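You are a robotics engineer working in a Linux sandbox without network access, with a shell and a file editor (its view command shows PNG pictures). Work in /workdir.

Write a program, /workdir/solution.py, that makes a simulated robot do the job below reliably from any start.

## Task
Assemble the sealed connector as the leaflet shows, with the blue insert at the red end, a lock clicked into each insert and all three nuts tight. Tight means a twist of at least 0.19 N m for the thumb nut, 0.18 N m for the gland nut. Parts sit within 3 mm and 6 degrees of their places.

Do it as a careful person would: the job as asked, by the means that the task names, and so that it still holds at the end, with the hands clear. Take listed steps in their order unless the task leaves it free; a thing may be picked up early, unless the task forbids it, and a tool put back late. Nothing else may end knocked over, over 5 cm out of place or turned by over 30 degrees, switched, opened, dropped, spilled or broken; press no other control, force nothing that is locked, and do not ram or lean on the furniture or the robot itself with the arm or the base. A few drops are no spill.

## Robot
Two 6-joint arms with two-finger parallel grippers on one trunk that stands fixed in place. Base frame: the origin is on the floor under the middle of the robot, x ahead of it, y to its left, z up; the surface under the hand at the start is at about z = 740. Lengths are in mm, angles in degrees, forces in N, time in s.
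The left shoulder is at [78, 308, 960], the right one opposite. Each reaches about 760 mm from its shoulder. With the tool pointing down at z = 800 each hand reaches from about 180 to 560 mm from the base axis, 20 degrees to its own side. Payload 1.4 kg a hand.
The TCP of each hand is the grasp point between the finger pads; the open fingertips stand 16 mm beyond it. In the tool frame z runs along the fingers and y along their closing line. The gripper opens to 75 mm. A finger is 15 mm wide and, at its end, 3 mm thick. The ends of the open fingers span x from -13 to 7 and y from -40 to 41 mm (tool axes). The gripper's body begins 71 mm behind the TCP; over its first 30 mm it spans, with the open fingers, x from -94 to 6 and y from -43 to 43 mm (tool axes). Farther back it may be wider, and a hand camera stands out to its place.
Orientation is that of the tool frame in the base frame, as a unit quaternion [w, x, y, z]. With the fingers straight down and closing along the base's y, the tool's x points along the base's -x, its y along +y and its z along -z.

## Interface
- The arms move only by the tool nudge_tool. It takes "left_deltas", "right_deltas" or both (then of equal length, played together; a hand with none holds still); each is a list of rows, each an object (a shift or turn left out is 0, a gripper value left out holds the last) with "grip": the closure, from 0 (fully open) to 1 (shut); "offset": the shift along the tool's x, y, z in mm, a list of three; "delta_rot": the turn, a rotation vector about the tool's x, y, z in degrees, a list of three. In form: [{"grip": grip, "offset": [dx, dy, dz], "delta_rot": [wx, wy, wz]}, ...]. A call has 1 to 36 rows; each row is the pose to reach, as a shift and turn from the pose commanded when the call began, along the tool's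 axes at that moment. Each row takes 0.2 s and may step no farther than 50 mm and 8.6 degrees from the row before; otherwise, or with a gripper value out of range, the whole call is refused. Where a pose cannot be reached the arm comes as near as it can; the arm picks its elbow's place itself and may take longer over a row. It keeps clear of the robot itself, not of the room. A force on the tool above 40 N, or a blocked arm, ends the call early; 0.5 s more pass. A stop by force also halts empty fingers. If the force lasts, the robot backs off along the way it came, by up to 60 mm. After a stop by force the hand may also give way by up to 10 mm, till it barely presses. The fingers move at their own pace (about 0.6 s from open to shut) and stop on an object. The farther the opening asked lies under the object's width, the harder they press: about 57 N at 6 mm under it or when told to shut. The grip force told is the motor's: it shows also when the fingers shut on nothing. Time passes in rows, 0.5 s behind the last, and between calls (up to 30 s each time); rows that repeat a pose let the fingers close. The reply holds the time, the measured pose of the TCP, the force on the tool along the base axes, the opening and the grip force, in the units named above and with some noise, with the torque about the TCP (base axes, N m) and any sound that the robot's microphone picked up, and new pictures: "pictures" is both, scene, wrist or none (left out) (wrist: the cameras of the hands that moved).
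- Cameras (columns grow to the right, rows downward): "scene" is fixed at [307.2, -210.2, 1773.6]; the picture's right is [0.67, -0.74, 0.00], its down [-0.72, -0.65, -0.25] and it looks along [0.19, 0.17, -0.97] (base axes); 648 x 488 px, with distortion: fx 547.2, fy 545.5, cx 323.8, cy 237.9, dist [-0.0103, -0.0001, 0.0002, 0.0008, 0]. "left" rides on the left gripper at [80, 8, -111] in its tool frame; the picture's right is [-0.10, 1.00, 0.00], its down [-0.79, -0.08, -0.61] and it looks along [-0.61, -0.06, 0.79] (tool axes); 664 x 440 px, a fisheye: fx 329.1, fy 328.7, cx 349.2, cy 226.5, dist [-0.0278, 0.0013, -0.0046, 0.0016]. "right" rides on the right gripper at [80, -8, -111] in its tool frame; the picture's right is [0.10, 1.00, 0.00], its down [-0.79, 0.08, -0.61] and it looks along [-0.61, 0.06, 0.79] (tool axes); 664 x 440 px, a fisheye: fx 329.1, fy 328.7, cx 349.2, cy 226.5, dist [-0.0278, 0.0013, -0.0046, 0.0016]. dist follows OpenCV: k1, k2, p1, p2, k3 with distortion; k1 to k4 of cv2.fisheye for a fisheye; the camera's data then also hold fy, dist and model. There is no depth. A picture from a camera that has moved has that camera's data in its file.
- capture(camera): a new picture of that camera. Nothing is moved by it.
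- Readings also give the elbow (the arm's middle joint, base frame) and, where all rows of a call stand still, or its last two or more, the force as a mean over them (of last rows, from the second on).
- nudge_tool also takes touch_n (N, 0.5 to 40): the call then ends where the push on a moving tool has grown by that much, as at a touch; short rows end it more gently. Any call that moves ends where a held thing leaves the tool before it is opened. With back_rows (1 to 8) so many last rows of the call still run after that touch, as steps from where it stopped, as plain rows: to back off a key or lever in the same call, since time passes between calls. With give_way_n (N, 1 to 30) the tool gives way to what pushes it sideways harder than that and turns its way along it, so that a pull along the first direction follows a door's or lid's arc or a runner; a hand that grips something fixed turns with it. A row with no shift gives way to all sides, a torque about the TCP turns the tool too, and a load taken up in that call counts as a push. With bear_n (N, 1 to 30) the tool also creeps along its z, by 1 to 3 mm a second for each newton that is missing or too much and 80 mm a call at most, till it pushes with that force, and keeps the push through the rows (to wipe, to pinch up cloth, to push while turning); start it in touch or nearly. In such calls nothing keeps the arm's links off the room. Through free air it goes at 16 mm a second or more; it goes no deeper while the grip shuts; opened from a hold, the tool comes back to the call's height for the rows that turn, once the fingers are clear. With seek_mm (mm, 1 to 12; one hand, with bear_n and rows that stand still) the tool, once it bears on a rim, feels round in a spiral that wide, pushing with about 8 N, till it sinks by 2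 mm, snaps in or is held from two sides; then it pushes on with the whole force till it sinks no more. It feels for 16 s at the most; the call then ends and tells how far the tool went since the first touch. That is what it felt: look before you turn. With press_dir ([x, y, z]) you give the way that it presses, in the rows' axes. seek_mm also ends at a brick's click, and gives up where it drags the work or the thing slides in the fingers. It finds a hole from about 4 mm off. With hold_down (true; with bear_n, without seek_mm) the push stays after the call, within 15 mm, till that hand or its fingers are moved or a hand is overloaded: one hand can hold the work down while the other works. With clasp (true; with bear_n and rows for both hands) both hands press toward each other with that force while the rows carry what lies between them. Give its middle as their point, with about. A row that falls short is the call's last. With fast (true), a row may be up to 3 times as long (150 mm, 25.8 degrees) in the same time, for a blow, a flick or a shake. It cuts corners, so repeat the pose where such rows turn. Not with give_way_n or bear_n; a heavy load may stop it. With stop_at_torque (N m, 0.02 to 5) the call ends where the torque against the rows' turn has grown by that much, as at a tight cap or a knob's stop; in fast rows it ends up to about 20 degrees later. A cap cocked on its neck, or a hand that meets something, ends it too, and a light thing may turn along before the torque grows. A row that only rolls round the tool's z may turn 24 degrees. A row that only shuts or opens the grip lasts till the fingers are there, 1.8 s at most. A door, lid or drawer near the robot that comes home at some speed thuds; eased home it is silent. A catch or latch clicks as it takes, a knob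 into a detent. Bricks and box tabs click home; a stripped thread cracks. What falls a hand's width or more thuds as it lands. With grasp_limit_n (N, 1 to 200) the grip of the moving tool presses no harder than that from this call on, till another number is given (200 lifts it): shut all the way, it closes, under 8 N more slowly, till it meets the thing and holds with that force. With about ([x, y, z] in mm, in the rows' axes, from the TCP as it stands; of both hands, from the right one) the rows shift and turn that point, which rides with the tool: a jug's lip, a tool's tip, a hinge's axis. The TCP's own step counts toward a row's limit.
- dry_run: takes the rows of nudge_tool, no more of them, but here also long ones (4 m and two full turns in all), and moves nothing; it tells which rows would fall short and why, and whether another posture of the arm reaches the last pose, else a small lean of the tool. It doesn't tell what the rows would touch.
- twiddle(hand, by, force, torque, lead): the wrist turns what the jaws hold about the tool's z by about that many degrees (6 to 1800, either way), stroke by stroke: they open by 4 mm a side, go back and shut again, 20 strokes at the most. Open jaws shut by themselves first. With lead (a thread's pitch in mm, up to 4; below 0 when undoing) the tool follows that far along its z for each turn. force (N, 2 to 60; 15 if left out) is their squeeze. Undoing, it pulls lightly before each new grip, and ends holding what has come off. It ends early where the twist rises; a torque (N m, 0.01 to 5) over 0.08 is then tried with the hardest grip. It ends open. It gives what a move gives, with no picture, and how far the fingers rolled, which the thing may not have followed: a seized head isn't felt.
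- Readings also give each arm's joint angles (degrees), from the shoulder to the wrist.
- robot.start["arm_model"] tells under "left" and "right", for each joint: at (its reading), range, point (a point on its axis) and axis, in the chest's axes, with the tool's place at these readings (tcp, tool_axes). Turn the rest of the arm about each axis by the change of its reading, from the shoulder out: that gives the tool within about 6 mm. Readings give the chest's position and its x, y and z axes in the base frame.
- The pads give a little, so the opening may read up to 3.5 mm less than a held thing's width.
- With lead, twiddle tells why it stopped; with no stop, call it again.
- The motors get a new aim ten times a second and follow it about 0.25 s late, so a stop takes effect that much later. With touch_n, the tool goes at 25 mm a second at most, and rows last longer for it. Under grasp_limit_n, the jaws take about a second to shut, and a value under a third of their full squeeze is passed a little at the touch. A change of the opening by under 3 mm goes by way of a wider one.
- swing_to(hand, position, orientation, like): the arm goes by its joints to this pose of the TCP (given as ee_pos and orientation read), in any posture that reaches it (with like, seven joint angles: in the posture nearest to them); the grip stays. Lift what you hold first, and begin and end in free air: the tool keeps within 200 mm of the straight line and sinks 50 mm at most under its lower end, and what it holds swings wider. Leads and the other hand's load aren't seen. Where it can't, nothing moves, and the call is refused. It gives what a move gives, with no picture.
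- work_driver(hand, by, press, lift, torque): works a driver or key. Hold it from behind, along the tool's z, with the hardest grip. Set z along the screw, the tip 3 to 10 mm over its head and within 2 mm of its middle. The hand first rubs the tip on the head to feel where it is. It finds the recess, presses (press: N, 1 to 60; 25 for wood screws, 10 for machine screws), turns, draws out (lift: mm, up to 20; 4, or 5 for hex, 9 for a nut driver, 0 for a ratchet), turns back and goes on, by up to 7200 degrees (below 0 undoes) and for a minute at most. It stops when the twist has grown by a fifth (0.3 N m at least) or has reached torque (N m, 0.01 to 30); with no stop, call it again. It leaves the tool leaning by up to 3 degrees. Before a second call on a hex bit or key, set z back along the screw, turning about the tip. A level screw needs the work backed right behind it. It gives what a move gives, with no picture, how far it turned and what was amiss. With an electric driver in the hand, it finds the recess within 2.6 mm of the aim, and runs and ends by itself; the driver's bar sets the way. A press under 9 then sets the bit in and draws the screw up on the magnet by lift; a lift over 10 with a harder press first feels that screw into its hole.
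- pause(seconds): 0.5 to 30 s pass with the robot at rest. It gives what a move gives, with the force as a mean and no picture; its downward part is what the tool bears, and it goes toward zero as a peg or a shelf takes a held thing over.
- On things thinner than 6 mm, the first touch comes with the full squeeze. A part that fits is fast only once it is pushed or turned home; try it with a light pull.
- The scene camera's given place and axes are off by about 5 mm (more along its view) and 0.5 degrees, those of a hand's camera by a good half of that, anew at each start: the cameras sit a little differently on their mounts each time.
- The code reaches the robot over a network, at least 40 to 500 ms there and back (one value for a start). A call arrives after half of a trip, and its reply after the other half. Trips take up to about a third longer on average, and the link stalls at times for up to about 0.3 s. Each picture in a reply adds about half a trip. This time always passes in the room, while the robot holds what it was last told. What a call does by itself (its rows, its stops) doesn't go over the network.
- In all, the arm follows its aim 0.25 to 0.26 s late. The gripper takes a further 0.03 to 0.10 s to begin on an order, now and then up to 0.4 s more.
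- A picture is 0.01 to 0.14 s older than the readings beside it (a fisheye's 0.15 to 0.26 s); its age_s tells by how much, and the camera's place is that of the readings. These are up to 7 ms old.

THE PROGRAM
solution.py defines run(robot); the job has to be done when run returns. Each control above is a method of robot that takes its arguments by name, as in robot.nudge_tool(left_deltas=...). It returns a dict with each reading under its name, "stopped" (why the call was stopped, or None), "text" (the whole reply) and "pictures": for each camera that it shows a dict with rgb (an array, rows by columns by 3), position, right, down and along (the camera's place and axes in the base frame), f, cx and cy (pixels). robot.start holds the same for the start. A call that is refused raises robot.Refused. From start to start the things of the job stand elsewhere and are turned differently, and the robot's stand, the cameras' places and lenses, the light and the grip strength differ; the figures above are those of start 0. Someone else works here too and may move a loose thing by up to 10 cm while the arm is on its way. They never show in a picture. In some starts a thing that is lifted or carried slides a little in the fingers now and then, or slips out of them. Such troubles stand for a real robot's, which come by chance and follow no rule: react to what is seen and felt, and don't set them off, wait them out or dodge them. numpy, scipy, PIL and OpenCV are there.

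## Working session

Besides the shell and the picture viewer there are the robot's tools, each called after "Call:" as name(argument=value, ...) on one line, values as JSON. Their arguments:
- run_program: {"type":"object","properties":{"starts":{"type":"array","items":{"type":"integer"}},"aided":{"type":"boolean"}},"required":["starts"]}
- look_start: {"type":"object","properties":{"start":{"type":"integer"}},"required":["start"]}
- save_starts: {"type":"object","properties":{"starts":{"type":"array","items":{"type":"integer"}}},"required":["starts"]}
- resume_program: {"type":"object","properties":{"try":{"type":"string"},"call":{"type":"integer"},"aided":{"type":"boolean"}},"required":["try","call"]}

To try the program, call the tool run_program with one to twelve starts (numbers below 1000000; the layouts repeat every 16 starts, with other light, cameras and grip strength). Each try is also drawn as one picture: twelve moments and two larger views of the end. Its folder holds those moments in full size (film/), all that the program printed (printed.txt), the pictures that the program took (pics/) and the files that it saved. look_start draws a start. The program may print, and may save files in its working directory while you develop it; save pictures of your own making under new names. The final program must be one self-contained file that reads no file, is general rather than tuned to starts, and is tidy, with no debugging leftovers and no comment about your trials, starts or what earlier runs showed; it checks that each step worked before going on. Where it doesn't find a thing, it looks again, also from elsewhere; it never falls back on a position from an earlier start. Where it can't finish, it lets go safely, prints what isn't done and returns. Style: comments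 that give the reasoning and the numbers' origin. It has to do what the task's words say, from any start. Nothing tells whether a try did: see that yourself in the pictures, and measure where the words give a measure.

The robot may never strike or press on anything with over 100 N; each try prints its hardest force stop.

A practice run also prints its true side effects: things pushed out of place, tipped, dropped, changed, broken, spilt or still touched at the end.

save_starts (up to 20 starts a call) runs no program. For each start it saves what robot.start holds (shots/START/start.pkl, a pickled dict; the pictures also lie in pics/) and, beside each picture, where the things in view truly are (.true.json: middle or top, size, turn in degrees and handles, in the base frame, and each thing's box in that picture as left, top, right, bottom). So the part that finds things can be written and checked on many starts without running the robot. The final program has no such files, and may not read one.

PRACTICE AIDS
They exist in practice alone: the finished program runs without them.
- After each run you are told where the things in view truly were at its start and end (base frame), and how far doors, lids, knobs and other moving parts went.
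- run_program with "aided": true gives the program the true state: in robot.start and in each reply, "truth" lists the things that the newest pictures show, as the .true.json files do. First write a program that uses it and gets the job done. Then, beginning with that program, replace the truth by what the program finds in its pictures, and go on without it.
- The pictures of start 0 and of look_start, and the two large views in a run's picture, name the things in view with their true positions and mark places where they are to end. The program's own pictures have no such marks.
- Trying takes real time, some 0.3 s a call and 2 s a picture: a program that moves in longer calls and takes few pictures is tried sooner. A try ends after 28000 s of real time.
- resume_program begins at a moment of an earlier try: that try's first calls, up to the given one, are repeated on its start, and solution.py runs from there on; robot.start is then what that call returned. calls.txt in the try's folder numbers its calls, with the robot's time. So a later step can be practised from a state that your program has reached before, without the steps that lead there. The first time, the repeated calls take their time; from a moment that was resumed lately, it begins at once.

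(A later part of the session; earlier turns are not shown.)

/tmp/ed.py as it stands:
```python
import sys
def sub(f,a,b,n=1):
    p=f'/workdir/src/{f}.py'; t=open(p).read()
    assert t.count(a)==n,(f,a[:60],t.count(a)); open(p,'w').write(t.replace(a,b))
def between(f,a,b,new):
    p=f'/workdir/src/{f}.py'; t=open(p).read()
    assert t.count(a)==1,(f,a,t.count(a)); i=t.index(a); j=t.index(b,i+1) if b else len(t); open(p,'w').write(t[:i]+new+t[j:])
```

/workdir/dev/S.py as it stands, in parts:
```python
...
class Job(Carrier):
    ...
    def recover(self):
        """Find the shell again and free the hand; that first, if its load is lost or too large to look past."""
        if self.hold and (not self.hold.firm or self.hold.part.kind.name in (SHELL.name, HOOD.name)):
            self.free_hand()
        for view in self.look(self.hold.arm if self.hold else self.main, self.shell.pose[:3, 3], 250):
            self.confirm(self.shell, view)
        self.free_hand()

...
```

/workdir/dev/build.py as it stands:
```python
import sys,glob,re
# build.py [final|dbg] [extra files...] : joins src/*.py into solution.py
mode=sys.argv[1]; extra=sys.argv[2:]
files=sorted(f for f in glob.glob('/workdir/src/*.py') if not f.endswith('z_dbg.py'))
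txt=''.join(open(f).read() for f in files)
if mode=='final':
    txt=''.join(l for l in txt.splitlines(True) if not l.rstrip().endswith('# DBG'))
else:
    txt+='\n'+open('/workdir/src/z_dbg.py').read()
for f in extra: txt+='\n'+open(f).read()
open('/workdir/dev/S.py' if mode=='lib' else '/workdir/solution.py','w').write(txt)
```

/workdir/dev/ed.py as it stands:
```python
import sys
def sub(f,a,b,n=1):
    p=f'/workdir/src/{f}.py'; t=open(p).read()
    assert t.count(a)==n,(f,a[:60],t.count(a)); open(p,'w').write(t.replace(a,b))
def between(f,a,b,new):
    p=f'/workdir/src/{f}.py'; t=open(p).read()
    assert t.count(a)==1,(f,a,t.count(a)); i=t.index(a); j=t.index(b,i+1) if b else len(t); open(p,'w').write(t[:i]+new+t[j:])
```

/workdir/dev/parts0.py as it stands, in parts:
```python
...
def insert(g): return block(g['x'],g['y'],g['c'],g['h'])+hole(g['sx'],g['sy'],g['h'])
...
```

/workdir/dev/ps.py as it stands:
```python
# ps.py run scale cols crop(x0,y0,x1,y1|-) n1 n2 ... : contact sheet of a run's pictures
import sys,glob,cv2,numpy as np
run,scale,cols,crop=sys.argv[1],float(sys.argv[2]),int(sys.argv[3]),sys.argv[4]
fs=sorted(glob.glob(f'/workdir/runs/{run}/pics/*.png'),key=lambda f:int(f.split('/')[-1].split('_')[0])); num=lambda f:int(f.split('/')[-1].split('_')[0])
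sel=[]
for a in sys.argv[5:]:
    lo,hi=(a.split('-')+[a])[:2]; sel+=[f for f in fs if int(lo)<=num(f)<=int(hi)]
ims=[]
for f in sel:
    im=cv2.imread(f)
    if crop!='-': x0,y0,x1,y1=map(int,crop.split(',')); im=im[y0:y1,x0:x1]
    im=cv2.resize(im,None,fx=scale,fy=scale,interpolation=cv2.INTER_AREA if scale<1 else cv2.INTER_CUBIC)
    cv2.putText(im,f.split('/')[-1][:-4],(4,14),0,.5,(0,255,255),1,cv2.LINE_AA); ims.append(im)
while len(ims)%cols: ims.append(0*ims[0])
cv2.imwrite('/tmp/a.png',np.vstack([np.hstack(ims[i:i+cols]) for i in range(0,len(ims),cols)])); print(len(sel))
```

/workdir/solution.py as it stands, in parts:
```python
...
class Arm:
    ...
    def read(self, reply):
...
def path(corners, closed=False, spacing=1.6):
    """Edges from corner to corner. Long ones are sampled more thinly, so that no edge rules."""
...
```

```bash
cd /workdir/dev; export OMP_NUM_THREADS=1; python build.py final; cd ..; awk 'length>110{print FILENAME": "FNR": "length}' solution.py; grep -c DBG solution.py; grep -n "log(\|snapshot(\|open(" solution.py | grep -v "np.log(" ; python -m pyflakes solution.py 2>&1 | head; python -c "import ast;ast.parse(open('solution.py').read())"; diff /tmp/solution_034.py solution.py | grep -c '^[<>]'
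```

```text
solution.py: 1763: 112
0
python3.13: No module named pyflakes
41
```

```bash
cd /workdir/dev; export OMP_NUM_THREADS=1; cat > /tmp/e3.py <<'EOF'
import sys; sys.path.insert(0,'/workdir/dev')
from ed import *
sub('k_job','''"""Find the shell again and free the hand; that first, if its load is lost or too large to look past."""''',
'''"""Find the shell again and free the hand: first, if its load is lost or too large to look past."""''')
EOF
python /tmp/e3.py; python build.py final; cd ..; awk 'length>110{print FILENAME": "FNR": "length}' solution.py; diff /tmp/solution_034.py solution.py; cp solution.py /tmp/solution_035.py; rm -rf /tmp/src_035; cp -r src /tmp/src_035; df -h /workdir | tail -1
```

```text
506c506,507
< THUMB_NUT = Kind("thumb nut", drum(7, 0, 4, rims=False) + drum(12.95, 4, 13.9) + ring(2.95, 13.9), STEEL,
---
> THUMB_NUT = Kind("thumb nut", drum(7, 0, 4, rims=False) + ring(7, 0) + ring(2.95, 0)
>                  + drum(12.95, 4, 13.9) + ring(2.95, 13.9), STEEL,
1633a1635,1636
>         if not hold.firm:
>             raise Setback(f"the {hold.part.kind.name} has slipped")
1698,1701c1701,1707
< # tilt and margin: lean, and distance from the walls at first, along x and y; dip: first depth.
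< Entry = collections.namedtuple("Entry", "half nose depth tilt margin dip")
< INSERT_ENTRY = Entry((9.42, 14.89), 2.6, 20.0, (16, 12), (2.0, 2.0), 4.0)
< LOCK_ENTRY = Entry((2.4, 9.7), 2.0, 10.5, (18, 12), (1.6, 2.0), 2.5)
---
> # tilt: lean along x and y; dip: first depth; bias: how much too near to the camera it looks in the hand;
> # margins: distance from the walls at first, attempt by attempt, since what looking gets wrong repeats.
> Entry = collections.namedtuple("Entry", "half nose depth tilt dip bias margins")
> INSERT_ENTRY = Entry((9.42, 14.89), 2.6, 20.0, (16, 12), 4.0, 0.0,
>                      ((2, 2), (3, 3), (2, 2), (4, 3), (3, 4), (2, 2)))
> LOCK_ENTRY = Entry((2.4, 9.7), 2.0, 10.5, (18, 12), 2.5, 0.8,
>                    ((1.6, 2), (0.2, 3), (2.6, 3), (-0.8, 3), (0.8, 3), (3.4, 3)))
1757c1763,1764
<         if self.hold and self.hold.part.kind.name in (SHELL.name, HOOD.name):   # too large to look past
---
>         """Find the shell again and free the hand: first, if its load is lost or too large to look past."""
>         if self.hold and (not self.hold.firm or self.hold.part.kind.name in (SHELL.name, HOOD.name)):
1889c1896
<         rim, inside, body = raised(seat, entry.depth), -np.array(entry.margin), kind.shape.skin(4)
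---
>         rim, body, clicks = raised(seat, entry.depth), kind.shape.skin(4), arm.clicks
1897a1905,1908
>         def within(side, margin=entry.margins[0]):
>             sight = (inv(self.shell.pose) @ tool(side, (0, 0), 0))[:2, :3] @ SIGHT
>             return -np.array(margin) - entry.bias * side * sight
> 
1899c1910
<             T = tool(side, inside, -entry.dip)
---
>             T = tool(side, within(side), -entry.dip)
1904c1915
<         def enter(side, dip):
---
>         def enter(side, inside, dip):
1912c1923
<             if not all(map(arm.follow, moves)):
---
>             if not all(map(arm.follow, moves)) and arm.clicks <= clicks:
1917c1928
<             if place()[2] + entry.nose < -dip - 1:
---
>             if arm.clicks > clicks or place()[2] + entry.nose < -entry.dip:   # a lock may take this early
1924,1925c1935,1937
<         self.travel(arm, tool(best, inside, 18))
<         for side, deeper in zip((best, best, other, best, other, best), itertools.cycle((0, 1.5, 2.5))):
---
>         self.travel(arm, tool(best, within(best), 18))
>         for side, margin, deeper in zip((best, best, other) * 2, entry.margins, (0, 1, 2) * 2):
>             inside, dip = within(side, margin), entry.dip + deeper
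1931,1932c1943
<             dip, clicks = entry.dip + deeper, arm.clicks
<             if enter(side, dip):
---
>             if enter(side, inside, dip):
/dev/vda        252G  9.2G   73G  12% /
```

Call:
run_program(starts=[68,72,66,70,71,76,65,69,73,75,64,77])

```text
start 68: the program ran to its end; ended at 1533 s after 780 calls; force stops 0; side effects: none; picture: runs/036_start68/film.png
truly, at the start (base frame, mm): connector shell middle [512.0, -73.0, 780.0], turned 60.0 degrees; blue contact insert middle [535.0, 55.0, 758.0], turned 161.0 degrees; white contact insert middle [495.0, 148.0, 758.0], turned -9.0 degrees; green contact insert middle [603.0, 206.0, 758.0], turned 96.0 degrees; yellow contact insert middle [502.0, 102.0, 758.0], turned 99.0 degrees; gasket middle [369.0, -118.0, 755.0], turned -91.0 degrees; connector hood middle [575.0, -236.0, 768.0], turned -8.0 degrees; insert lock middle [325.0, 255.0, 744.0], turned 95.0 degrees; insert lock middle [531.0, 287.0, 750.0], turned -156.0 degrees; insert lock middle [523.0, 243.0, 744.0], turned -17.0 degrees; insert lock middle [598.0, 155.0, 750.0], turned 93.0 degrees; thumb nut middle [373.0, -130.0, 747.0], turned 152.0 degrees; thumb nut middle [385.0, -205.0, 747.0], turned 180.0 degrees; gland nut middle [290.0, -127.0, 749.0], turned -17.0 degrees; clothes peg middle [350.0, 430.0, 745.0], turned -10.0 degrees; gasket rest middle [353.0, -15.0, 746.0], turned -90.0 degrees
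truly, at the end (base frame, mm): connector shell middle [308.0, -1.0, 780.0], turned 89.0 degrees; blue contact insert middle [308.0, -37.0, 764.0], turned 89.0 degrees; white contact insert middle [308.0, -13.0, 764.0], turned -91.0 degrees; green contact insert middle [309.0, 11.0, 764.0], turned 89.0 degrees; yellow contact insert middle [309.0, 35.0, 764.0], turned 89.0 degrees; gasket middle [309.0, -1.0, 758.0], turned -92.0 degrees; connector hood middle [308.0, -1.0, 789.0], turned 89.0 degrees; insert lock middle [309.0, 11.0, 782.0], turned 89.0 degrees; insert lock middle [308.0, -37.0, 782.0], turned 88.0 degrees; insert lock middle [309.0, 35.0, 782.0], turned 88.0 degrees; insert lock middle [308.0, -13.0, 782.0], turned 89.0 degrees; thumb nut middle [310.0, 63.0, 814.0], turned 122.0 degrees; thumb nut middle [307.0, -65.0, 814.0], turned 168.0 degrees; gland nut middle [308.0, -1.0, 817.0], turned 77.0 degrees; clothes peg middle [350.0, 430.0, 745.0], turned -10.0 degrees; peg tub middle [350.0, 307.0, 760.0], turned -91.0 degrees
The connector is assembled and its nuts are tight.

start 72: the program ran to its end; ended at 1701 s after 847 calls; force stops 1, the hardest at 44 N; side effects: none; picture: runs/036_start72/film.png
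truly, at the start (base frame, mm): connector shell middle [545.0, -8.0, 780.0], turned 1.0 degrees; blue contact insert middle [496.0, 111.0, 758.0], turned -90.0 degrees; white contact insert middle [411.0, 98.0, 758.0], turned -149.0 degrees; green contact insert middle [513.0, 152.0, 758.0], turned -122.0 degrees; yellow contact insert middle [505.0, 61.0, 758.0], turned -19.0 degrees; gasket middle [284.0, 66.0, 742.0], turned 91.0 degrees; connector hood middle [526.0, -120.0, 768.0], turned 28.0 degrees; insert lock middle [373.0, 143.0, 750.0], turned 93.0 degrees; insert lock middle [402.0, 200.0, 750.0], turned -144.0 degrees; insert lock middle [515.0, 202.0, 750.0], turned -24.0 degrees; insert lock middle [627.0, 246.0, 750.0], turned -169.0 degrees; thumb nut middle [413.0, -94.0, 747.0], turned -116.0 degrees; thumb nut middle [414.0, -4.0, 747.0], turned -55.0 degrees; gland nut middle [384.0, -148.0, 749.0], turned -97.0 degrees; lock rack middle [460.0, 257.0, 748.0], turned -90.0 degrees; peg tub middle [350.0, 355.0, 760.0], turned -90.0 degrees
truly, at the end (base frame, mm): connector shell middle [328.0, -110.0, 780.0], turned 117.0 degrees; blue contact insert middle [344.0, -142.0, 764.0], turned -63.0 degrees; white contact insert middle [333.0, -121.0, 764.0], turned -63.0 degrees; green contact insert middle [322.0, -99.0, 764.0], turned -64.0 degrees; yellow contact insert middle [311.0, -78.0, 764.0], turned -63.0 degrees; gasket middle [327.0, -110.0, 758.0], turned 117.0 degrees; connector hood middle [328.0, -109.0, 789.0], turned 117.0 degrees; insert lock middle [344.0, -142.0, 782.0], turned 117.0 degrees; insert lock middle [322.0, -99.0, 782.0], turned -63.0 degrees; insert lock middle [333.0, -121.0, 782.0], turned -63.0 degrees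; insert lock middle [311.0, -78.0, 782.0], turned 117.0 degrees; thumb nut middle [356.0, -167.0, 814.0], turned -159.0 degrees; thumb nut middle [299.0, -53.0, 814.0], turned -86.0 degrees; gland nut middle [328.0, -109.0, 817.0], turned 119.0 degrees; peg tub middle [350.0, 355.0, 760.0], turned -90.0 degrees; clothes peg middle [350.0, 480.0, 745.0], turned -10.0 degrees
fit the green insert: the shell is not where it was
The connector is assembled and its nuts are tight.

start 66: the program ran to its end; ended at 2346 s after 901 calls; force stops 0; side effects: hood nut on the floor; picture: runs/036_start66/film.png
truly, at the start (base frame, mm): connector shell middle [533.0, -62.0, 780.0], turned 0.0 degrees; blue contact insert middle [501.0, 39.0, 758.0], turned -90.0 degrees; white contact insert middle [326.0, 2.0, 758.0], turned 19.0 degrees; green contact insert middle [550.0, 41.0, 758.0], turned -20.0 degrees; yellow contact insert middle [447.0, 49.0, 758.0], turned 9.0 degrees; gasket middle [366.0, -119.0, 754.0], turned 102.0 degrees; connector hood middle [542.0, -286.0, 768.0], turned 168.0 degrees; insert lock middle [391.0, 107.0, 757.0], turned 0.0 degrees; insert lock middle [352.0, 58.0, 750.0], turned -90.0 degrees; insert lock middle [483.0, 107.0, 757.0], turned 0.0 degrees; insert lock middle [605.0, 76.0, 750.0], turned -177.0 degrees; thumb nut middle [293.0, -170.0, 747.0], turned -168.0 degrees; thumb nut middle [292.0, -343.0, 747.0], turned -35.0 degrees; gland nut middle [323.0, -269.0, 749.0], turned 28.0 degrees; clothes peg middle [350.0, 330.0, 745.0], turned -10.0 degrees; gasket rest middle [353.0, -115.0, 746.0], turned -90.0 degrees
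truly, at the end (base frame, mm): connector shell middle [452.0, -102.0, 780.0], turned -61.0 degrees; gasket middle [452.0, -102.0, 758.0], turned -60.0 degrees; connector hood middle [452.0, -103.0, 789.0], turned 120.0 degrees; insert lock middle [458.0, -113.0, 782.0], turned -61.0 degrees; thumb nut middle [36.0, -555.0, 7.0], turned 119.0 degrees; thumb nut middle [420.0, -47.0, 814.0], turned -177.0 degrees; gland nut middle [323.0, -269.0, 749.0], turned 28.0 degrees; clothes peg middle [350.0, 330.0, 745.0], turned -10.0 degrees; peg tub middle [350.0, 205.0, 760.0], turned -90.0 degrees; orange t-shirt middle [547.0, 447.0, 766.0], its own corners (two of the hem, then the upper outer ends) [[567.0, 446.0, 741.0], [515.0, 489.0, 741.0], [482.0, 516.0, 745.0], [635.0, 401.0, 741.0]], the middle of its top edge [508.0, 555.0, 741.0], 24% lying open; gasket rest middle [352.0, -115.0, 746.0], turned -90.0 degrees; lock rack middle [459.0, 107.0, 748.0], turned -89.0 degrees
fit the thumb nut: the thumb nut has slipped
fit the thumb nut: the right arm was stopped on its way
fit the thumb nut: the right arm was stopped on its way
fit the thumb nut: no thumb nut was found
fit the thumb nut: no thumb nut was found
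fit the thumb nut: no thumb nut was found
fit the thumb nut: no thumb nut was found
fit the thumb nut: no thumb nut was found
fit the thumb nut: no thumb nut was found
fit the thumb nut: no thumb nut was found
Not done: fit the thumb nut; tighten the thumb nut; fit the gland nut; tighten the gland nut

start 70: the program ran to its end; ended at 1778 s after 816 calls; force stops 0; side effects: none; picture: runs/036_start70/film.png
truly, at the start (base frame, mm): connector shell middle [554.0, -58.0, 780.0], turned -148.0 degrees; blue contact insert middle [509.0, 53.0, 758.0], turned 32.0 degrees; white contact insert middle [353.0, 47.0, 758.0], turned 5.0 degrees; green contact insert middle [570.0, 70.0, 758.0], turned -101.0 degrees; yellow contact insert middle [414.0, 86.0, 758.0], turned -62.0 degrees; gasket middle [331.0, -131.0, 750.0], turned 16.0 degrees; connector hood middle [564.0, -204.0, 768.0], turned 19.0 degrees; insert lock middle [296.0, 76.0, 750.0], turned 22.0 degrees; insert lock middle [453.0, 239.0, 750.0], turned 173.0 degrees; insert lock middle [483.0, 157.0, 757.0], turned 0.0 degrees; insert lock middle [480.0, 106.0, 750.0], turned 43.0 degrees; thumb nut middle [426.0, -56.0, 747.0], turned -86.0 degrees; thumb nut middle [400.0, -229.0, 747.0], turned -118.0 degrees; gland nut middle [321.0, -244.0, 749.0], turned -82.0 degrees; gasket rest middle [351.0, -74.0, 746.0], turned -92.0 degrees; peg tub middle [350.0, 255.0, 760.0], turned -90.0 degrees
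truly, at the end (base frame, mm): connector shell middle [441.0, -216.0, 780.0], turned -106.0 degrees; gasket middle [442.0, -217.0, 758.0], turned 74.0 degrees; connector hood middle [442.0, -216.0, 789.0], turned 74.0 degrees; insert lock middle [431.0, -251.0, 782.0], turned 75.0 degrees; thumb nut middle [459.0, -155.0, 814.0], turned -132.0 degrees; thumb nut middle [424.0, -278.0, 814.0], turned 96.0 degrees; gland nut middle [442.0, -216.0, 817.0], turned 118.0 degrees; clothes peg middle [350.0, 380.0, 745.0], turned -10.0 degrees; peg tub middle [350.0, 255.0, 760.0], turned -90.0 degrees; orange t-shirt middle [548.0, 497.0, 766.0], its own corners (two of the hem, then the upper outer ends) [[567.0, 496.0, 741.0], [515.0, 539.0, 741.0], [482.0, 566.0, 745.0], [635.0, 451.0, 741.0]], the middle of its top edge [508.0, 605.0, 741.0], 24% lying open; lock rack middle [460.0, 157.0, 748.0], turned -90.0 degrees; gasket rest middle [352.0, -76.0, 746.0], turned -92.0 degrees
fit the blue insert: the left arm was stopped on its way
fit the gasket: the gasket stands 3 mm too high
The connector is assembled and its nuts are tight.

start 71: the program ran to its end; ended at 1693 s after 833 calls; force stops 0; side effects: none; picture: runs/036_start71/film.png
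truly, at the start (base frame, mm): connector shell middle [480.0, -15.0, 780.0], turned -90.0 degrees; blue contact insert middle [559.0, 34.0, 758.0], turned -78.0 degrees; white contact insert middle [531.0, 121.0, 758.0], turned 69.0 degrees; green contact insert middle [554.0, 172.0, 758.0], turned 38.0 degrees; yellow contact insert middle [368.0, 108.0, 758.0], turned -13.0 degrees; gasket middle [294.0, -8.0, 749.0], turned 107.0 degrees; connector hood middle [553.0, -192.0, 768.0], turned -168.0 degrees; insert lock middle [290.0, 124.0, 750.0], turned 140.0 degrees; insert lock middle [440.0, 128.0, 750.0], turned 110.0 degrees; insert lock middle [440.0, 222.0, 757.0], turned 3.0 degrees; insert lock middle [630.0, 175.0, 750.0], turned -122.0 degrees; thumb nut middle [381.0, -155.0, 747.0], turned -85.0 degrees; thumb nut middle [305.0, -144.0, 747.0], turned -140.0 degrees; gland nut middle [291.0, -241.0, 749.0], turned 149.0 degrees; lock rack middle [417.0, 220.0, 748.0], turned -87.0 degrees; peg tub middle [350.0, 305.0, 760.0], turned -90.0 degrees
truly, at the end (base frame, mm): connector shell middle [424.0, -153.0, 780.0], turned -111.0 degrees; blue contact insert middle [437.0, -119.0, 764.0], turned 69.0 degrees; white contact insert middle [428.0, -142.0, 764.0], turned 69.0 degrees; green contact insert middle [420.0, -164.0, 764.0], turned 69.0 degrees; yellow contact insert middle [411.0, -186.0, 764.0], turned -111.0 degrees; gasket middle [424.0, -153.0, 758.0], turned 68.0 degrees; connector hood middle [424.0, -152.0, 789.0], turned -111.0 degrees; insert lock middle [437.0, -119.0, 782.0], turned -110.0 degrees; insert lock middle [428.0, -142.0, 782.0], turned -112.0 degrees; insert lock middle [411.0, -186.0, 782.0], turned -111.0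 degrees; insert lock middle [420.0, -164.0, 782.0], turned -111.0 degrees; thumb nut middle [401.0, -213.0, 814.0], turned -108.0 degrees; thumb nut middle [447.0, -93.0, 814.0], turned 116.0 degrees; gland nut middle [424.0, -152.0, 817.0], turned -160.0 degrees; clothes peg middle [350.0, 430.0, 745.0], turned -10.0 degrees; peg tub middle [350.0, 305.0, 760.0], turned -90.0 degrees
The connector is assembled and its nuts are tight.

start 76: the program ran to its end; ended at 2120 s after 1002 calls; force stops 0; side effects: none; picture: runs/036_start76/film.png
truly, at the start (base frame, mm): connector shell middle [577.0, -58.0, 780.0], turned -60.0 degrees; blue contact insert middle [605.0, 62.0, 758.0], turned -96.0 degrees; white contact insert middle [377.0, 44.0, 758.0], turned -128.0 degrees; green contact insert middle [473.0, 7.0, 758.0], turned 18.0 degrees; yellow contact insert middle [506.0, 79.0, 758.0], turned -131.0 degrees; gasket middle [391.0, -108.0, 749.0], turned 54.0 degrees; connector hood middle [566.0, -239.0, 768.0], turned 9.0 degrees; insert lock middle [356.0, 97.0, 750.0], turned -131.0 degrees; insert lock middle [573.0, 208.0, 750.0], turned 24.0 degrees; insert lock middle [515.0, 215.0, 750.0], turned -156.0 degrees; insert lock middle [631.0, 105.0, 750.0], turned 12.0 degrees; thumb nut middle [443.0, -278.0, 747.0], turned 77.0 degrees; thumb nut middle [325.0, -287.0, 747.0], turned -123.0 degrees; gland nut middle [277.0, -187.0, 749.0], turned -135.0 degrees; clothes peg middle [350.0, 380.0, 745.0], turned -10.0 degrees; gasket rest middle [353.0, -65.0, 746.0], turned -90.0 degrees
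truly, at the end (base frame, mm): connector shell middle [452.0, -212.0, 780.0], turned -115.0 degrees; gasket middle [453.0, -213.0, 758.0], turned 64.0 degrees; connector hood middle [452.0, -211.0, 789.0], turned 64.0 degrees; thumb nut middle [425.0, -270.0, 814.0], turned 68.0 degrees; thumb nut middle [480.0, -154.0, 814.0], turned 142.0 degrees; gland nut middle [452.0, -211.0, 817.0], turned 150.0 degrees; clothes peg middle [350.0, 380.0, 745.0], turned -10.0 degrees; peg tub middle [350.0, 255.0, 760.0], turned -90.0 degrees; orange t-shirt middle [548.0, 497.0, 766.0], its own corners (two of the hem, then the upper outer ends) [[567.0, 496.0, 741.0], [515.0, 539.0, 741.0], [482.0, 566.0, 745.0], [635.0, 451.0, 741.0]], the middle of its top edge [508.0, 605.0, 741.0], 24% lying open; lock rack middle [460.0, 157.0, 748.0], turned -90.0 degrees; gasket rest middle [353.0, -65.0, 746.0], turned -90.0 degrees
fit the blue insert: the right arm was stopped on its way
fit the blue insert: the right arm was stopped on its way
fit the hood: the hood has slipped
The connector is assembled and its nuts are tight.

start 65: the program ran to its end; ended at 2359 s after 980 calls; force stops 0; side effects: shell base on the floor; blue insert on the floor; insert lock on the floor; white insert on the floor; insert lock on the floor; green insert on the floor; picture: runs/036_start65/film.png
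truly, at the start (base frame, mm): connector shell middle [527.0, 37.0, 780.0], turned -164.0 degrees; blue contact insert middle [592.0, 123.0, 758.0], turned -113.0 degrees; white contact insert middle [309.0, 194.0, 758.0], turned 179.0 degrees; green contact insert middle [520.0, 168.0, 758.0], turned 81.0 degrees; yellow contact insert middle [374.0, 173.0, 758.0], turned -79.0 degrees; gasket middle [333.0, 88.0, 745.0], turned 22.0 degrees; connector hood middle [518.0, -129.0, 768.0], turned 88.0 degrees; insert lock middle [422.0, 168.0, 750.0], turned 99.0 degrees; insert lock middle [352.0, 216.0, 750.0], turned 29.0 degrees; insert lock middle [465.0, 319.0, 750.0], turned 168.0 degrees; insert lock middle [634.0, 268.0, 750.0], turned 61.0 degrees; thumb nut middle [455.0, -56.0, 747.0], turned -134.0 degrees; thumb nut middle [393.0, -93.0, 747.0], turned -33.0 degrees; gland nut middle [315.0, -122.0, 749.0], turned -80.0 degrees; gasket rest middle [353.0, 35.0, 746.0], turned -90.0 degrees; lock rack middle [460.0, 257.0, 748.0], turned -90.0 degrees
truly, at the end (base frame, mm): connector shell middle [401.0, -568.0, 27.0], turned -75.0 degrees; gasket middle [422.0, -562.0, 28.0], turned 105.0 degrees; connector hood middle [393.0, -571.0, 27.0], turned 105.0 degrees; thumb nut middle [352.0, -515.0, 26.0], turned -79.0 degrees; gland nut middle [304.0, -65.0, 749.0], turned -80.0 degrees; peg tub middle [350.0, 355.0, 760.0], turned -90.0 degrees; clothes peg middle [350.0, 480.0, 745.0], turned -10.0 degrees; lock rack middle [460.0, 257.0, 748.0], turned -90.0 degrees; orange t-shirt middle [547.0, 597.0, 766.0], its own corners (two of the hem, then the upper outer ends) [[567.0, 596.0, 741.0], [515.0, 639.0, 741.0], [482.0, 666.0, 745.0],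 [634.0, 552.0, 741.0]], the middle of its top edge [507.0, 705.0, 741.0], 24% lying open
tighten the thumb nut: the shell is not where it was
tighten the thumb nut: no shell was found
tighten the thumb nut: no shell was found
tighten the thumb nut: no shell was found
tighten the thumb nut: no shell was found
tighten the thumb nut: no shell was found
tighten the thumb nut: no shell was found
tighten the thumb nut: no shell was found
Not done: tighten the thumb nut; fit the gland nut; tighten the gland nut

start 69: the program ran to its end; ended at 1704 s after 811 calls; force stops 0; side effects: none; picture: runs/036_start69/film.png
truly, at the start (base frame, mm): connector shell middle [529.0, -42.0, 780.0], turned 11.0 degrees; blue contact insert middle [582.0, 51.0, 758.0], turned -28.0 degrees; white contact insert middle [379.0, 157.0, 758.0], turned -172.0 degrees; green contact insert middle [600.0, 114.0, 758.0], turned 163.0 degrees; yellow contact insert middle [451.0, 165.0, 758.0], turned -3.0 degrees; gasket middle [345.0, 35.0, 754.0], turned -91.0 degrees; connector hood middle [568.0, -149.0, 768.0], turned 7.0 degrees; insert lock middle [505.0, 187.0, 750.0], turned -170.0 degrees; insert lock middle [505.0, 274.0, 757.0], turned -6.0 degrees; insert lock middle [551.0, 269.0, 757.0], turned -6.0 degrees; insert lock middle [509.0, 120.0, 750.0], turned 95.0 degrees; thumb nut middle [418.0, -133.0, 747.0], turned 96.0 degrees; thumb nut middle [336.0, -206.0, 747.0], turned 66.0 degrees; gland nut middle [277.0, -16.0, 749.0], turned -42.0 degrees; clothes peg middle [350.0, 480.0, 745.0], turned -10.0 degrees; peg tub middle [350.0, 355.0, 760.0], turned -90.0 degrees
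truly, at the end (base frame, mm): connector shell middle [385.0, -98.0, 780.0], turned 15.0 degrees; blue contact insert middle [350.0, -107.0, 764.0], turned -165.0 degrees; white contact insert middle [374.0, -101.0, 764.0], turned 15.0 degrees; green contact insert middle [397.0, -95.0, 764.0], turned 15.0 degrees; yellow contact insert middle [420.0, -89.0, 764.0], turned -165.0 degrees; gasket middle [385.0, -98.0, 758.0], turned -166.0 degrees; connector hood middle [386.0, -98.0, 789.0], turned 15.0 degrees; insert lock middle [350.0, -107.0, 782.0], turned -164.0 degrees; insert lock middle [397.0, -95.0, 782.0], turned -165.0 degrees; insert lock middle [420.0, -89.0, 782.0], turned -164.0 degrees; insert lock middle [374.0, -101.0, 782.0], turned -165.0 degrees; thumb nut middle [323.0, -114.0, 814.0], turned 41.0 degrees; thumb nut middle [447.0, -82.0, 814.0], turned -89.0 degrees; gland nut middle [386.0, -98.0, 817.0], turned 84.0 degrees; peg tub middle [350.0, 355.0, 760.0], turned -90.0 degrees; clothes peg middle [350.0, 480.0, 745.0], turned -10.0 degrees
The connector is assembled and its nuts are tight.

start 73: the program ran to its end; ended at 2033 s after 852 calls; force stops 0; side effects: none; picture: runs/036_start73/film.png
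truly, at the start (base frame, mm): connector shell middle [555.0, -44.0, 780.0], turned 0.0 degrees; blue contact insert middle [451.0, 75.0, 758.0], turned 13.0 degrees; white contact insert middle [515.0, 105.0, 758.0], turned -18.0 degrees; green contact insert middle [635.0, 60.0, 758.0], turned 163.0 degrees; yellow contact insert middle [448.0, 18.0, 758.0], turned -118.0 degrees; gasket middle [283.0, -63.0, 742.0], turned -82.0 degrees; connector hood middle [551.0, -193.0, 768.0], turned -16.0 degrees; insert lock middle [386.0, 209.0, 757.0], turned -3.0 degrees; insert lock middle [585.0, 101.0, 750.0], turned -147.0 degrees; insert lock middle [505.0, 305.0, 750.0], turned 159.0 degrees; insert lock middle [572.0, 29.0, 750.0], turned -152.0 degrees; thumb nut middle [394.0, -174.0, 747.0], turned 86.0 degrees; thumb nut middle [298.0, -178.0, 747.0], turned 44.0 degrees; gland nut middle [367.0, -240.0, 749.0], turned -97.0 degrees; clothes peg middle [350.0, 430.0, 745.0], turned -10.0 degrees; peg tub middle [350.0, 305.0, 760.0], turned -90.0 degrees
truly, at the end (base frame, mm): connector shell middle [419.0, -160.0, 780.0], turned 69.0 degrees; blue contact insert middle [407.0, -193.0, 764.0], turned 69.0 degrees; white contact insert middle [415.0, -171.0, 764.0], turned 69.0 degrees; green contact insert middle [424.0, -149.0, 764.0], turned -111.0 degrees; yellow contact insert middle [432.0, -126.0, 764.0], turned -111.0 degrees; gasket middle [419.0, -159.0, 758.0], turned -111.0 degrees; connector hood middle [419.0, -159.0, 789.0], turned 69.0 degrees; insert lock middle [432.0, -126.0, 782.0], turned -110.0 degrees; insert lock middle [415.0, -171.0, 782.0], turned -111.0 degrees; insert lock middle [424.0, -149.0, 782.0], turned -111.0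 degrees; insert lock middle [407.0, -193.0, 782.0], turned -110.0 degrees; thumb nut middle [442.0, -100.0, 814.0], turned -49.0 degrees; thumb nut middle [396.0, -220.0, 814.0], turned -139.0 degrees; gland nut middle [419.0, -159.0, 817.0], turned -138.0 degrees; clothes peg middle [350.0, 430.0, 745.0], turned -10.0 degrees; peg tub middle [350.0, 305.0, 760.0], turned -90.0 degrees
The connector is assembled and its nuts are tight.

start 75: the program ran to its end; ended at 1636 s after 779 calls; force stops 0; side effects: none; picture: runs/036_start75/film.png
truly, at the start (base frame, mm): connector shell middle [479.0, -82.0, 780.0], turned -106.0 degrees; blue contact insert middle [432.0, 88.0, 758.0], turned 2.0 degrees; white contact insert middle [239.0, 23.0, 758.0], turned -139.0 degrees; green contact insert middle [524.0, 49.0, 758.0], turned 40.0 degrees; yellow contact insert middle [310.0, 47.0, 758.0], turned 172.0 degrees; gasket middle [353.0, -121.0, 754.0], turned -69.0 degrees; connector hood middle [488.0, -253.0, 768.0], turned 1.0 degrees; insert lock middle [361.0, 54.0, 750.0], turned 97.0 degrees; insert lock middle [300.0, 105.0, 750.0], turned -35.0 degrees; insert lock middle [526.0, 96.0, 750.0], turned -60.0 degrees; insert lock middle [460.0, 231.0, 750.0], turned 152.0 degrees; thumb nut middle [234.0, -125.0, 747.0], turned 169.0 degrees; thumb nut middle [244.0, -202.0, 747.0], turned 10.0 degrees; gland nut middle [283.0, -261.0, 749.0], turned 147.0 degrees; clothes peg middle [300.0, 380.0, 745.0], turned -10.0 degrees; peg tub middle [300.0, 255.0, 760.0], turned -90.0 degrees
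truly, at the end (base frame, mm): connector shell middle [439.0, -117.0, 780.0], turned -80.0 degrees; blue contact insert middle [433.0, -82.0, 764.0], turned 100.0 degrees; white contact insert middle [437.0, -105.0, 764.0], turned 100.0 degrees; green contact insert middle [441.0, -129.0, 764.0], turned 100.0 degrees; yellow contact insert middle [445.0, -153.0, 764.0], turned -80.0 degrees; gasket middle [439.0, -117.0, 758.0], turned -80.0 degrees; connector hood middle [439.0, -117.0, 789.0], turned 100.0 degrees; insert lock middle [437.0, -105.0, 782.0], turned -80.0 degrees; insert lock middle [441.0, -129.0, 782.0], turned -79.0 degrees; insert lock middle [445.0, -153.0, 782.0], turned 100.0 degrees; thumb nut middle [451.0, -180.0, 814.0], turned 109.0 degrees; thumb nut middle [428.0, -54.0, 814.0], turned 50.0 degrees; gland nut middle [439.0, -117.0, 817.0], turned -151.0 degrees; clothes peg middle [300.0, 380.0, 745.0], turned -10.0 degrees; peg tub middle [300.0, 255.0, 760.0], turned -90.0 degrees; orange t-shirt middle [498.0, 497.0, 766.0], its own corners (two of the hem, then the upper outer ends) [[517.0, 496.0, 741.0], [465.0, 539.0, 741.0], [432.0, 566.0, 745.0], [585.0, 451.0, 741.0]], the middle of its top edge [458.0, 605.0, 741.0], 24% lying open
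fit the hood: the hood has slipped
The connector is assembled and its nuts are tight.

start 64: the program ran to its end; ended at 2104 s after 980 calls; force stops 0; side effects: none; picture: runs/036_start64/film.png
truly, at the start (base frame, mm): connector shell middle [583.0, -84.0, 780.0], turned 71.0 degrees; blue contact insert middle [692.0, 17.0, 758.0], turned 180.0 degrees; white contact insert middle [359.0, 72.0, 758.0], turned -51.0 degrees; green contact insert middle [676.0, 118.0, 758.0], turned 74.0 degrees; yellow contact insert middle [388.0, 28.0, 758.0], turned -97.0 degrees; gasket middle [420.0, -117.0, 749.0], turned 16.0 degrees; connector hood middle [522.0, -284.0, 768.0], turned 87.0 degrees; insert lock middle [455.0, 111.0, 757.0], turned 5.0 degrees; insert lock middle [557.0, 209.0, 750.0], turned -104.0 degrees; insert lock middle [547.0, 118.0, 757.0], turned 5.0 degrees; insert lock middle [637.0, 138.0, 744.0], turned -176.0 degrees; thumb nut middle [387.0, -249.0, 747.0], turned 130.0 degrees; thumb nut middle [408.0, -335.0, 747.0], turned -165.0 degrees; gland nut middle [324.0, -277.0, 749.0], turned 158.0 degrees; gasket rest middle [393.0, -100.0, 746.0], turned -102.0 degrees; clothes peg middle [400.0, 330.0, 745.0], turned -10.0 degrees
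truly, at the end (base frame, mm): connector shell middle [422.0, -284.0, 780.0], turned 87.0 degrees; green contact insert middle [423.0, -271.0, 764.0], turned 87.0 degrees; yellow contact insert middle [424.0, -247.0, 764.0], turned -93.0 degrees; gasket middle [422.0, -284.0, 758.0], turned 87.0 degrees; connector hood middle [422.0, -284.0, 789.0], turned 87.0 degrees; insert lock middle [423.0, -271.0, 782.0], turned 88.0 degrees; insert lock middle [424.0, -247.0, 782.0], turned -92.0 degrees; thumb nut middle [419.0, -347.0, 814.0], turned 94.0 degrees; thumb nut middle [426.0, -220.0, 814.0], turned 75.0 degrees; gland nut middle [422.0, -284.0, 817.0], turned 151.0 degrees; clothes peg middle [400.0, 330.0, 745.0], turned -10.0 degrees; peg tub middle [400.0, 205.0, 760.0], turned -90.0 degrees; orange t-shirt middle [597.0, 447.0, 766.0], its own corners (two of the hem, then the upper outer ends) [[617.0, 446.0, 741.0], [565.0, 489.0, 741.0], [532.0, 516.0, 745.0], [685.0, 401.0, 741.0]], the middle of its top edge [558.0, 555.0, 741.0], 24% lying open; gasket rest middle [388.0, -106.0, 746.0], turned -102.0 degrees
fit the lock: the lock has slipped
The connector is assembled and its nuts are tight.

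start 77: the program ran to its end; ended at 1784 s after 806 calls; force stops 0; side effects: none; picture: runs/036_start77/film.png
truly, at the start (base frame, mm): connector shell middle [489.0, 25.0, 780.0], turned -93.0 degrees; blue contact insert middle [614.0, 89.0, 758.0], turned 22.0 degrees; white contact insert middle [325.0, 163.0, 758.0], turned 128.0 degrees; green contact insert middle [560.0, 31.0, 758.0], turned 40.0 degrees; yellow contact insert middle [433.0, 205.0, 758.0], turned -82.0 degrees; gasket middle [339.0, 18.0, 753.0], turned 49.0 degrees; connector hood middle [615.0, -122.0, 768.0], turned 84.0 degrees; insert lock middle [307.0, 217.0, 750.0], turned -123.0 degrees; insert lock middle [325.0, 258.0, 750.0], turned -155.0 degrees; insert lock middle [383.0, 199.0, 750.0], turned -4.0 degrees; insert lock middle [486.0, 313.0, 750.0], turned 73.0 degrees; thumb nut middle [410.0, -75.0, 747.0], turned -124.0 degrees; thumb nut middle [454.0, -178.0, 747.0], turned 65.0 degrees; gland nut middle [333.0, -131.0, 749.0], turned 166.0 degrees; gasket rest middle [353.0, 35.0, 746.0], turned -90.0 degrees; lock rack middle [460.0, 257.0, 748.0], turned -90.0 degrees
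truly, at the end (base frame, mm): connector shell middle [387.0, -99.0, 780.0], turned -151.0 degrees; blue contact insert middle [418.0, -82.0, 764.0], turned -151.0 degrees; white contact insert middle [397.0, -94.0, 764.0], turned -151.0 degrees; green contact insert middle [376.0, -105.0, 764.0], turned 29.0 degrees; yellow contact insert middle [355.0, -117.0, 764.0], turned -151.0 degrees; gasket middle [387.0, -100.0, 758.0], turned 29.0 degrees; connector hood middle [388.0, -99.0, 789.0], turned 29.0 degrees; insert lock middle [418.0, -82.0, 782.0], turned 28.0 degrees; insert lock middle [355.0, -117.0, 782.0], turned 30.0 degrees; insert lock middle [376.0, -105.0, 782.0], turned -151.0 degrees; insert lock middle [397.0, -94.0, 782.0], turned -151.0 degrees; thumb nut middle [331.0, -130.0, 814.0], turned 154.0 degrees; thumb nut middle [443.0, -68.0, 814.0], turned 55.0 degrees; gland nut middle [388.0, -99.0, 817.0], turned 138.0 degrees; peg tub middle [350.0, 355.0, 760.0], turned -90.0 degrees; clothes peg middle [350.0, 480.0, 745.0], turned -10.0 degrees
The connector is assembled and its nuts are tight.
```

```bash
cd /workdir/dev; ls ../runs/036_start65/pics/*.png | sed 's#.*/##' | sort -n | awk -F_ '$1>=560 && $1<=900' | tr '\n' ' '; echo; ls ../runs/036_start65 ../runs/036_start65/film
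```

```text
563_right.png 570_right.png 578_right.png 586_right.png 595_right.png 602_right.png 610_right.png 618_right.png 655_right.png 657_right.png 663_right.png 664_right.png 665_right.png 674_right.png 675_right.png 676_right.png 677_right.png 688_right.png 695_right.png 703_right.png 711_right.png 719_right.png 728_right.png 735_right.png 742_right.png 750_right.png 759_right.png 767_right.png 774_right.png 782_right.png 838_right.png 892_right.png 894_right.png 895_right.png 896_right.png 897_right.png 898_right.png 899_right.png 
../runs/036_start65:
calls.txt
film
film.png
pics
printed.txt
solution.py

../runs/036_start65/film:
00_0s.png
01_64s.png
02_154s.png
03_246s.png
04_378s.png
05_579s.png
06_790s.png
07_1025s.png
08_1263s.png
09_1563s.png
10_1980s.png
11_2359s.png
```

View /workdir/runs/036_start65/film.png

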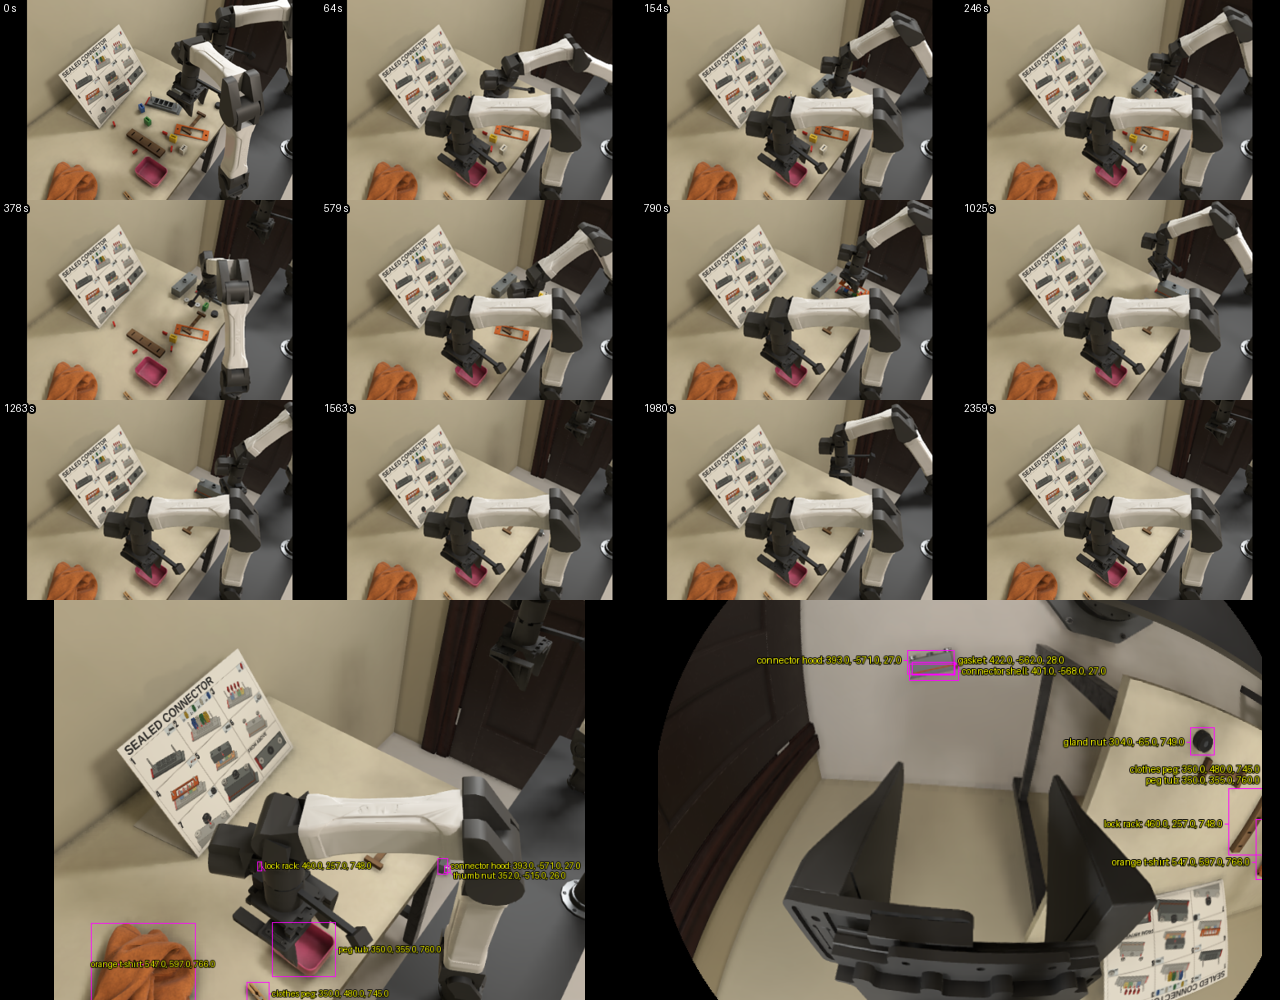

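Call:
save_starts(starts=[65,66,70,76,75,72,64])

```text
shots/65: start.pkl, pics/000_scene.true.json, pics/000_right.true.json, pics/000_left.true.json
shots/66: start.pkl, pics/000_scene.true.json, pics/000_right.true.json, pics/000_left.true.json
shots/70: start.pkl, pics/000_scene.true.json, pics/000_right.true.json, pics/000_left.true.json
shots/76: start.pkl, pics/000_scene.true.json, pics/000_right.true.json, pics/000_left.true.json
shots/75: start.pkl, pics/000_scene.true.json, pics/000_right.true.json, pics/000_left.true.json
shots/72: start.pkl, pics/000_scene.true.json, pics/000_right.true.json, pics/000_left.true.json
shots/64: start.pkl, pics/000_scene.true.json, pics/000_right.true.json, pics/000_left.true.json
```

```bash
cd /workdir/dev; python ps.py 036_start65 0.55 4 - 655 664 675 677 688 711 742 767 774 782 838 892; sed -n '782,895p' ../runs/036_start65/calls.txt | awk '{printf "%s:%s ", $1,$2}'; sed -n 56,98p ../src/g_find.py
```

```text
12
782:1452.7 783:1453.7 784:1454.9 785:1455.8 786:1456.8 787:1457.8 788:1458.8 789:1459.9 790:1460.9 791:1461.9 792:1462.9 793:1463.9 794:1464.9 795:1465.9 796:1466.9 797:1467.9 798:1468.9 799:1469.9 800:1470.9 801:1472.1 802:1473.1 803:1474.1 804:1475.1 805:1476.1 806:1477.1 807:1478.1 808:1479.2 809:1480.2 810:1481.2 811:1482.2 812:1483.2 813:1484.2 814:1485.2 815:1486.2 816:1487.2 817:1488.2 818:1489.2 819:1490.2 820:1491.2 821:1492.2 822:1493.2 823:1494.2 824:1495.2 825:1496.3 826:1497.3 827:1498.3 828:1499.3 829:1500.3 830:1501.3 831:1502.3 832:1503.3 833:1504.3 834:1507.3 835:1513.8 836:1515.0 837:1519.1 838:1522.6 839:1526.1 840:1542.5 841:1545.0 842:1563.0 843:1565.9 844:1568.5 845:1570.8 846:1573.3 847:1575.6 848:1578.0 849:1582.4 850:1585.4 851:1588.1 852:1590.3 853:1593.0 854:1595.1 855:1597.5 856:1630.0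 857:1634.1 858:1637.5 859:1641.0 860:1655.9 861:1658.4 862:1679.0 863:1681.9 864:1684.8 865:1687.0 866:1689.7 867:1691.9 868:1694.4 869:1698.7 870:1701.7 871:1704.4 872:1706.7 873:1709.6 874:1711.8 875:1714.5 876:1747.2 877:1751.3 878:1754.8 879:1758.3 880:1773.9 881:1776.3 882:1798.8 883:1801.9 884:1804.5 885:1806.8 886:1809.5 887:1811.8 888:1814.6 889:1818.9 890:1819.7 891:1822.8 892:1825.4 893:1827.9 894:1830.6 895:1832.8 def table_top(views):
    """The cells of the table, which stands square to the robot.

    Only near by are its edges set off against the floor; the wall farther out has its colour.
    """
    def span(shares):   # the stretch that holds most above a share of one third
        total = np.r_[0, np.cumsum(shares - 1 / 3)]
        end = np.argmax(total - np.minimum.accumulate(total))
        return slice(np.argmin(total[:end + 1]), end)

    bare, top = stain(views, BARE, 0, Shape())[:185] > 0.7, np.zeros(CELLS, bool)
    top[span(bare[:, 180:330].mean(1)).start:, span(bare[70:].mean(0))] = True
    return room(~top) > 8   # nothing would stay on the very edge


def patches(plan, top, shape, count):
    """The poses on the table at which a shape's footprint best matches the patches of a plan."""
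    reach = math.ceil(np.abs(shape.corners[:, :2]).max() * 1.2 / CELL) + 5
    best, yaws = np.zeros(CELLS, np.float32), np.zeros(CELLS)
    for yaw in range(0, 180, 5 if reach > 30 else 30):
        tread = np.zeros((2 * reach + 1,) * 2, np.uint8)
        for _, corners in shape.at(turn(0, 0, yaw)).solids:
            outline = ((corners[:, 1::-1] / CELL + reach) * 16).astype(np.int32)
            cv2.fillConvexPoly(tread, cv2.convexHull(outline), 1, shift=4)
        border = cv2.dilate(tread, disc(4)) - tread
        match = top * cv2.filter2D(plan, -1, tread / tread.sum() - 0.8 * border / border.sum())
        best, yaws = np.maximum(best, match), np.where(match > best, yaw, yaws)
    poses = []
    while len(poses) < count and best.max() > 0.15:
        i, j = np.unravel_index(best.argmax(), CELLS)
        poses.append(on_table(*GROUND[i, j, :2], yaws[i, j]))
        cv2.circle(best, (int(j), int(i)), 2 * reach // 3, 0, -1)
    return poses


def overlap(view, kind, pose, others):
    """How well a part at that pose fills the patch of its colour there, from 0 to 1."""
    shape, seen = kind.shape.at(pose), ~(view.blind | view.cover(others, 2))
    inside = view.cover(shape) & seen
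    border = view.cover(shape, 6) & ~view.cover(shape, 2) & seen
    return max(colour[inside].sum() / max(inside.sum(), 1) - colour[border].sum() / max(border.sum(), 1)
               for colour in map(view.coloured, kind.tints))
```

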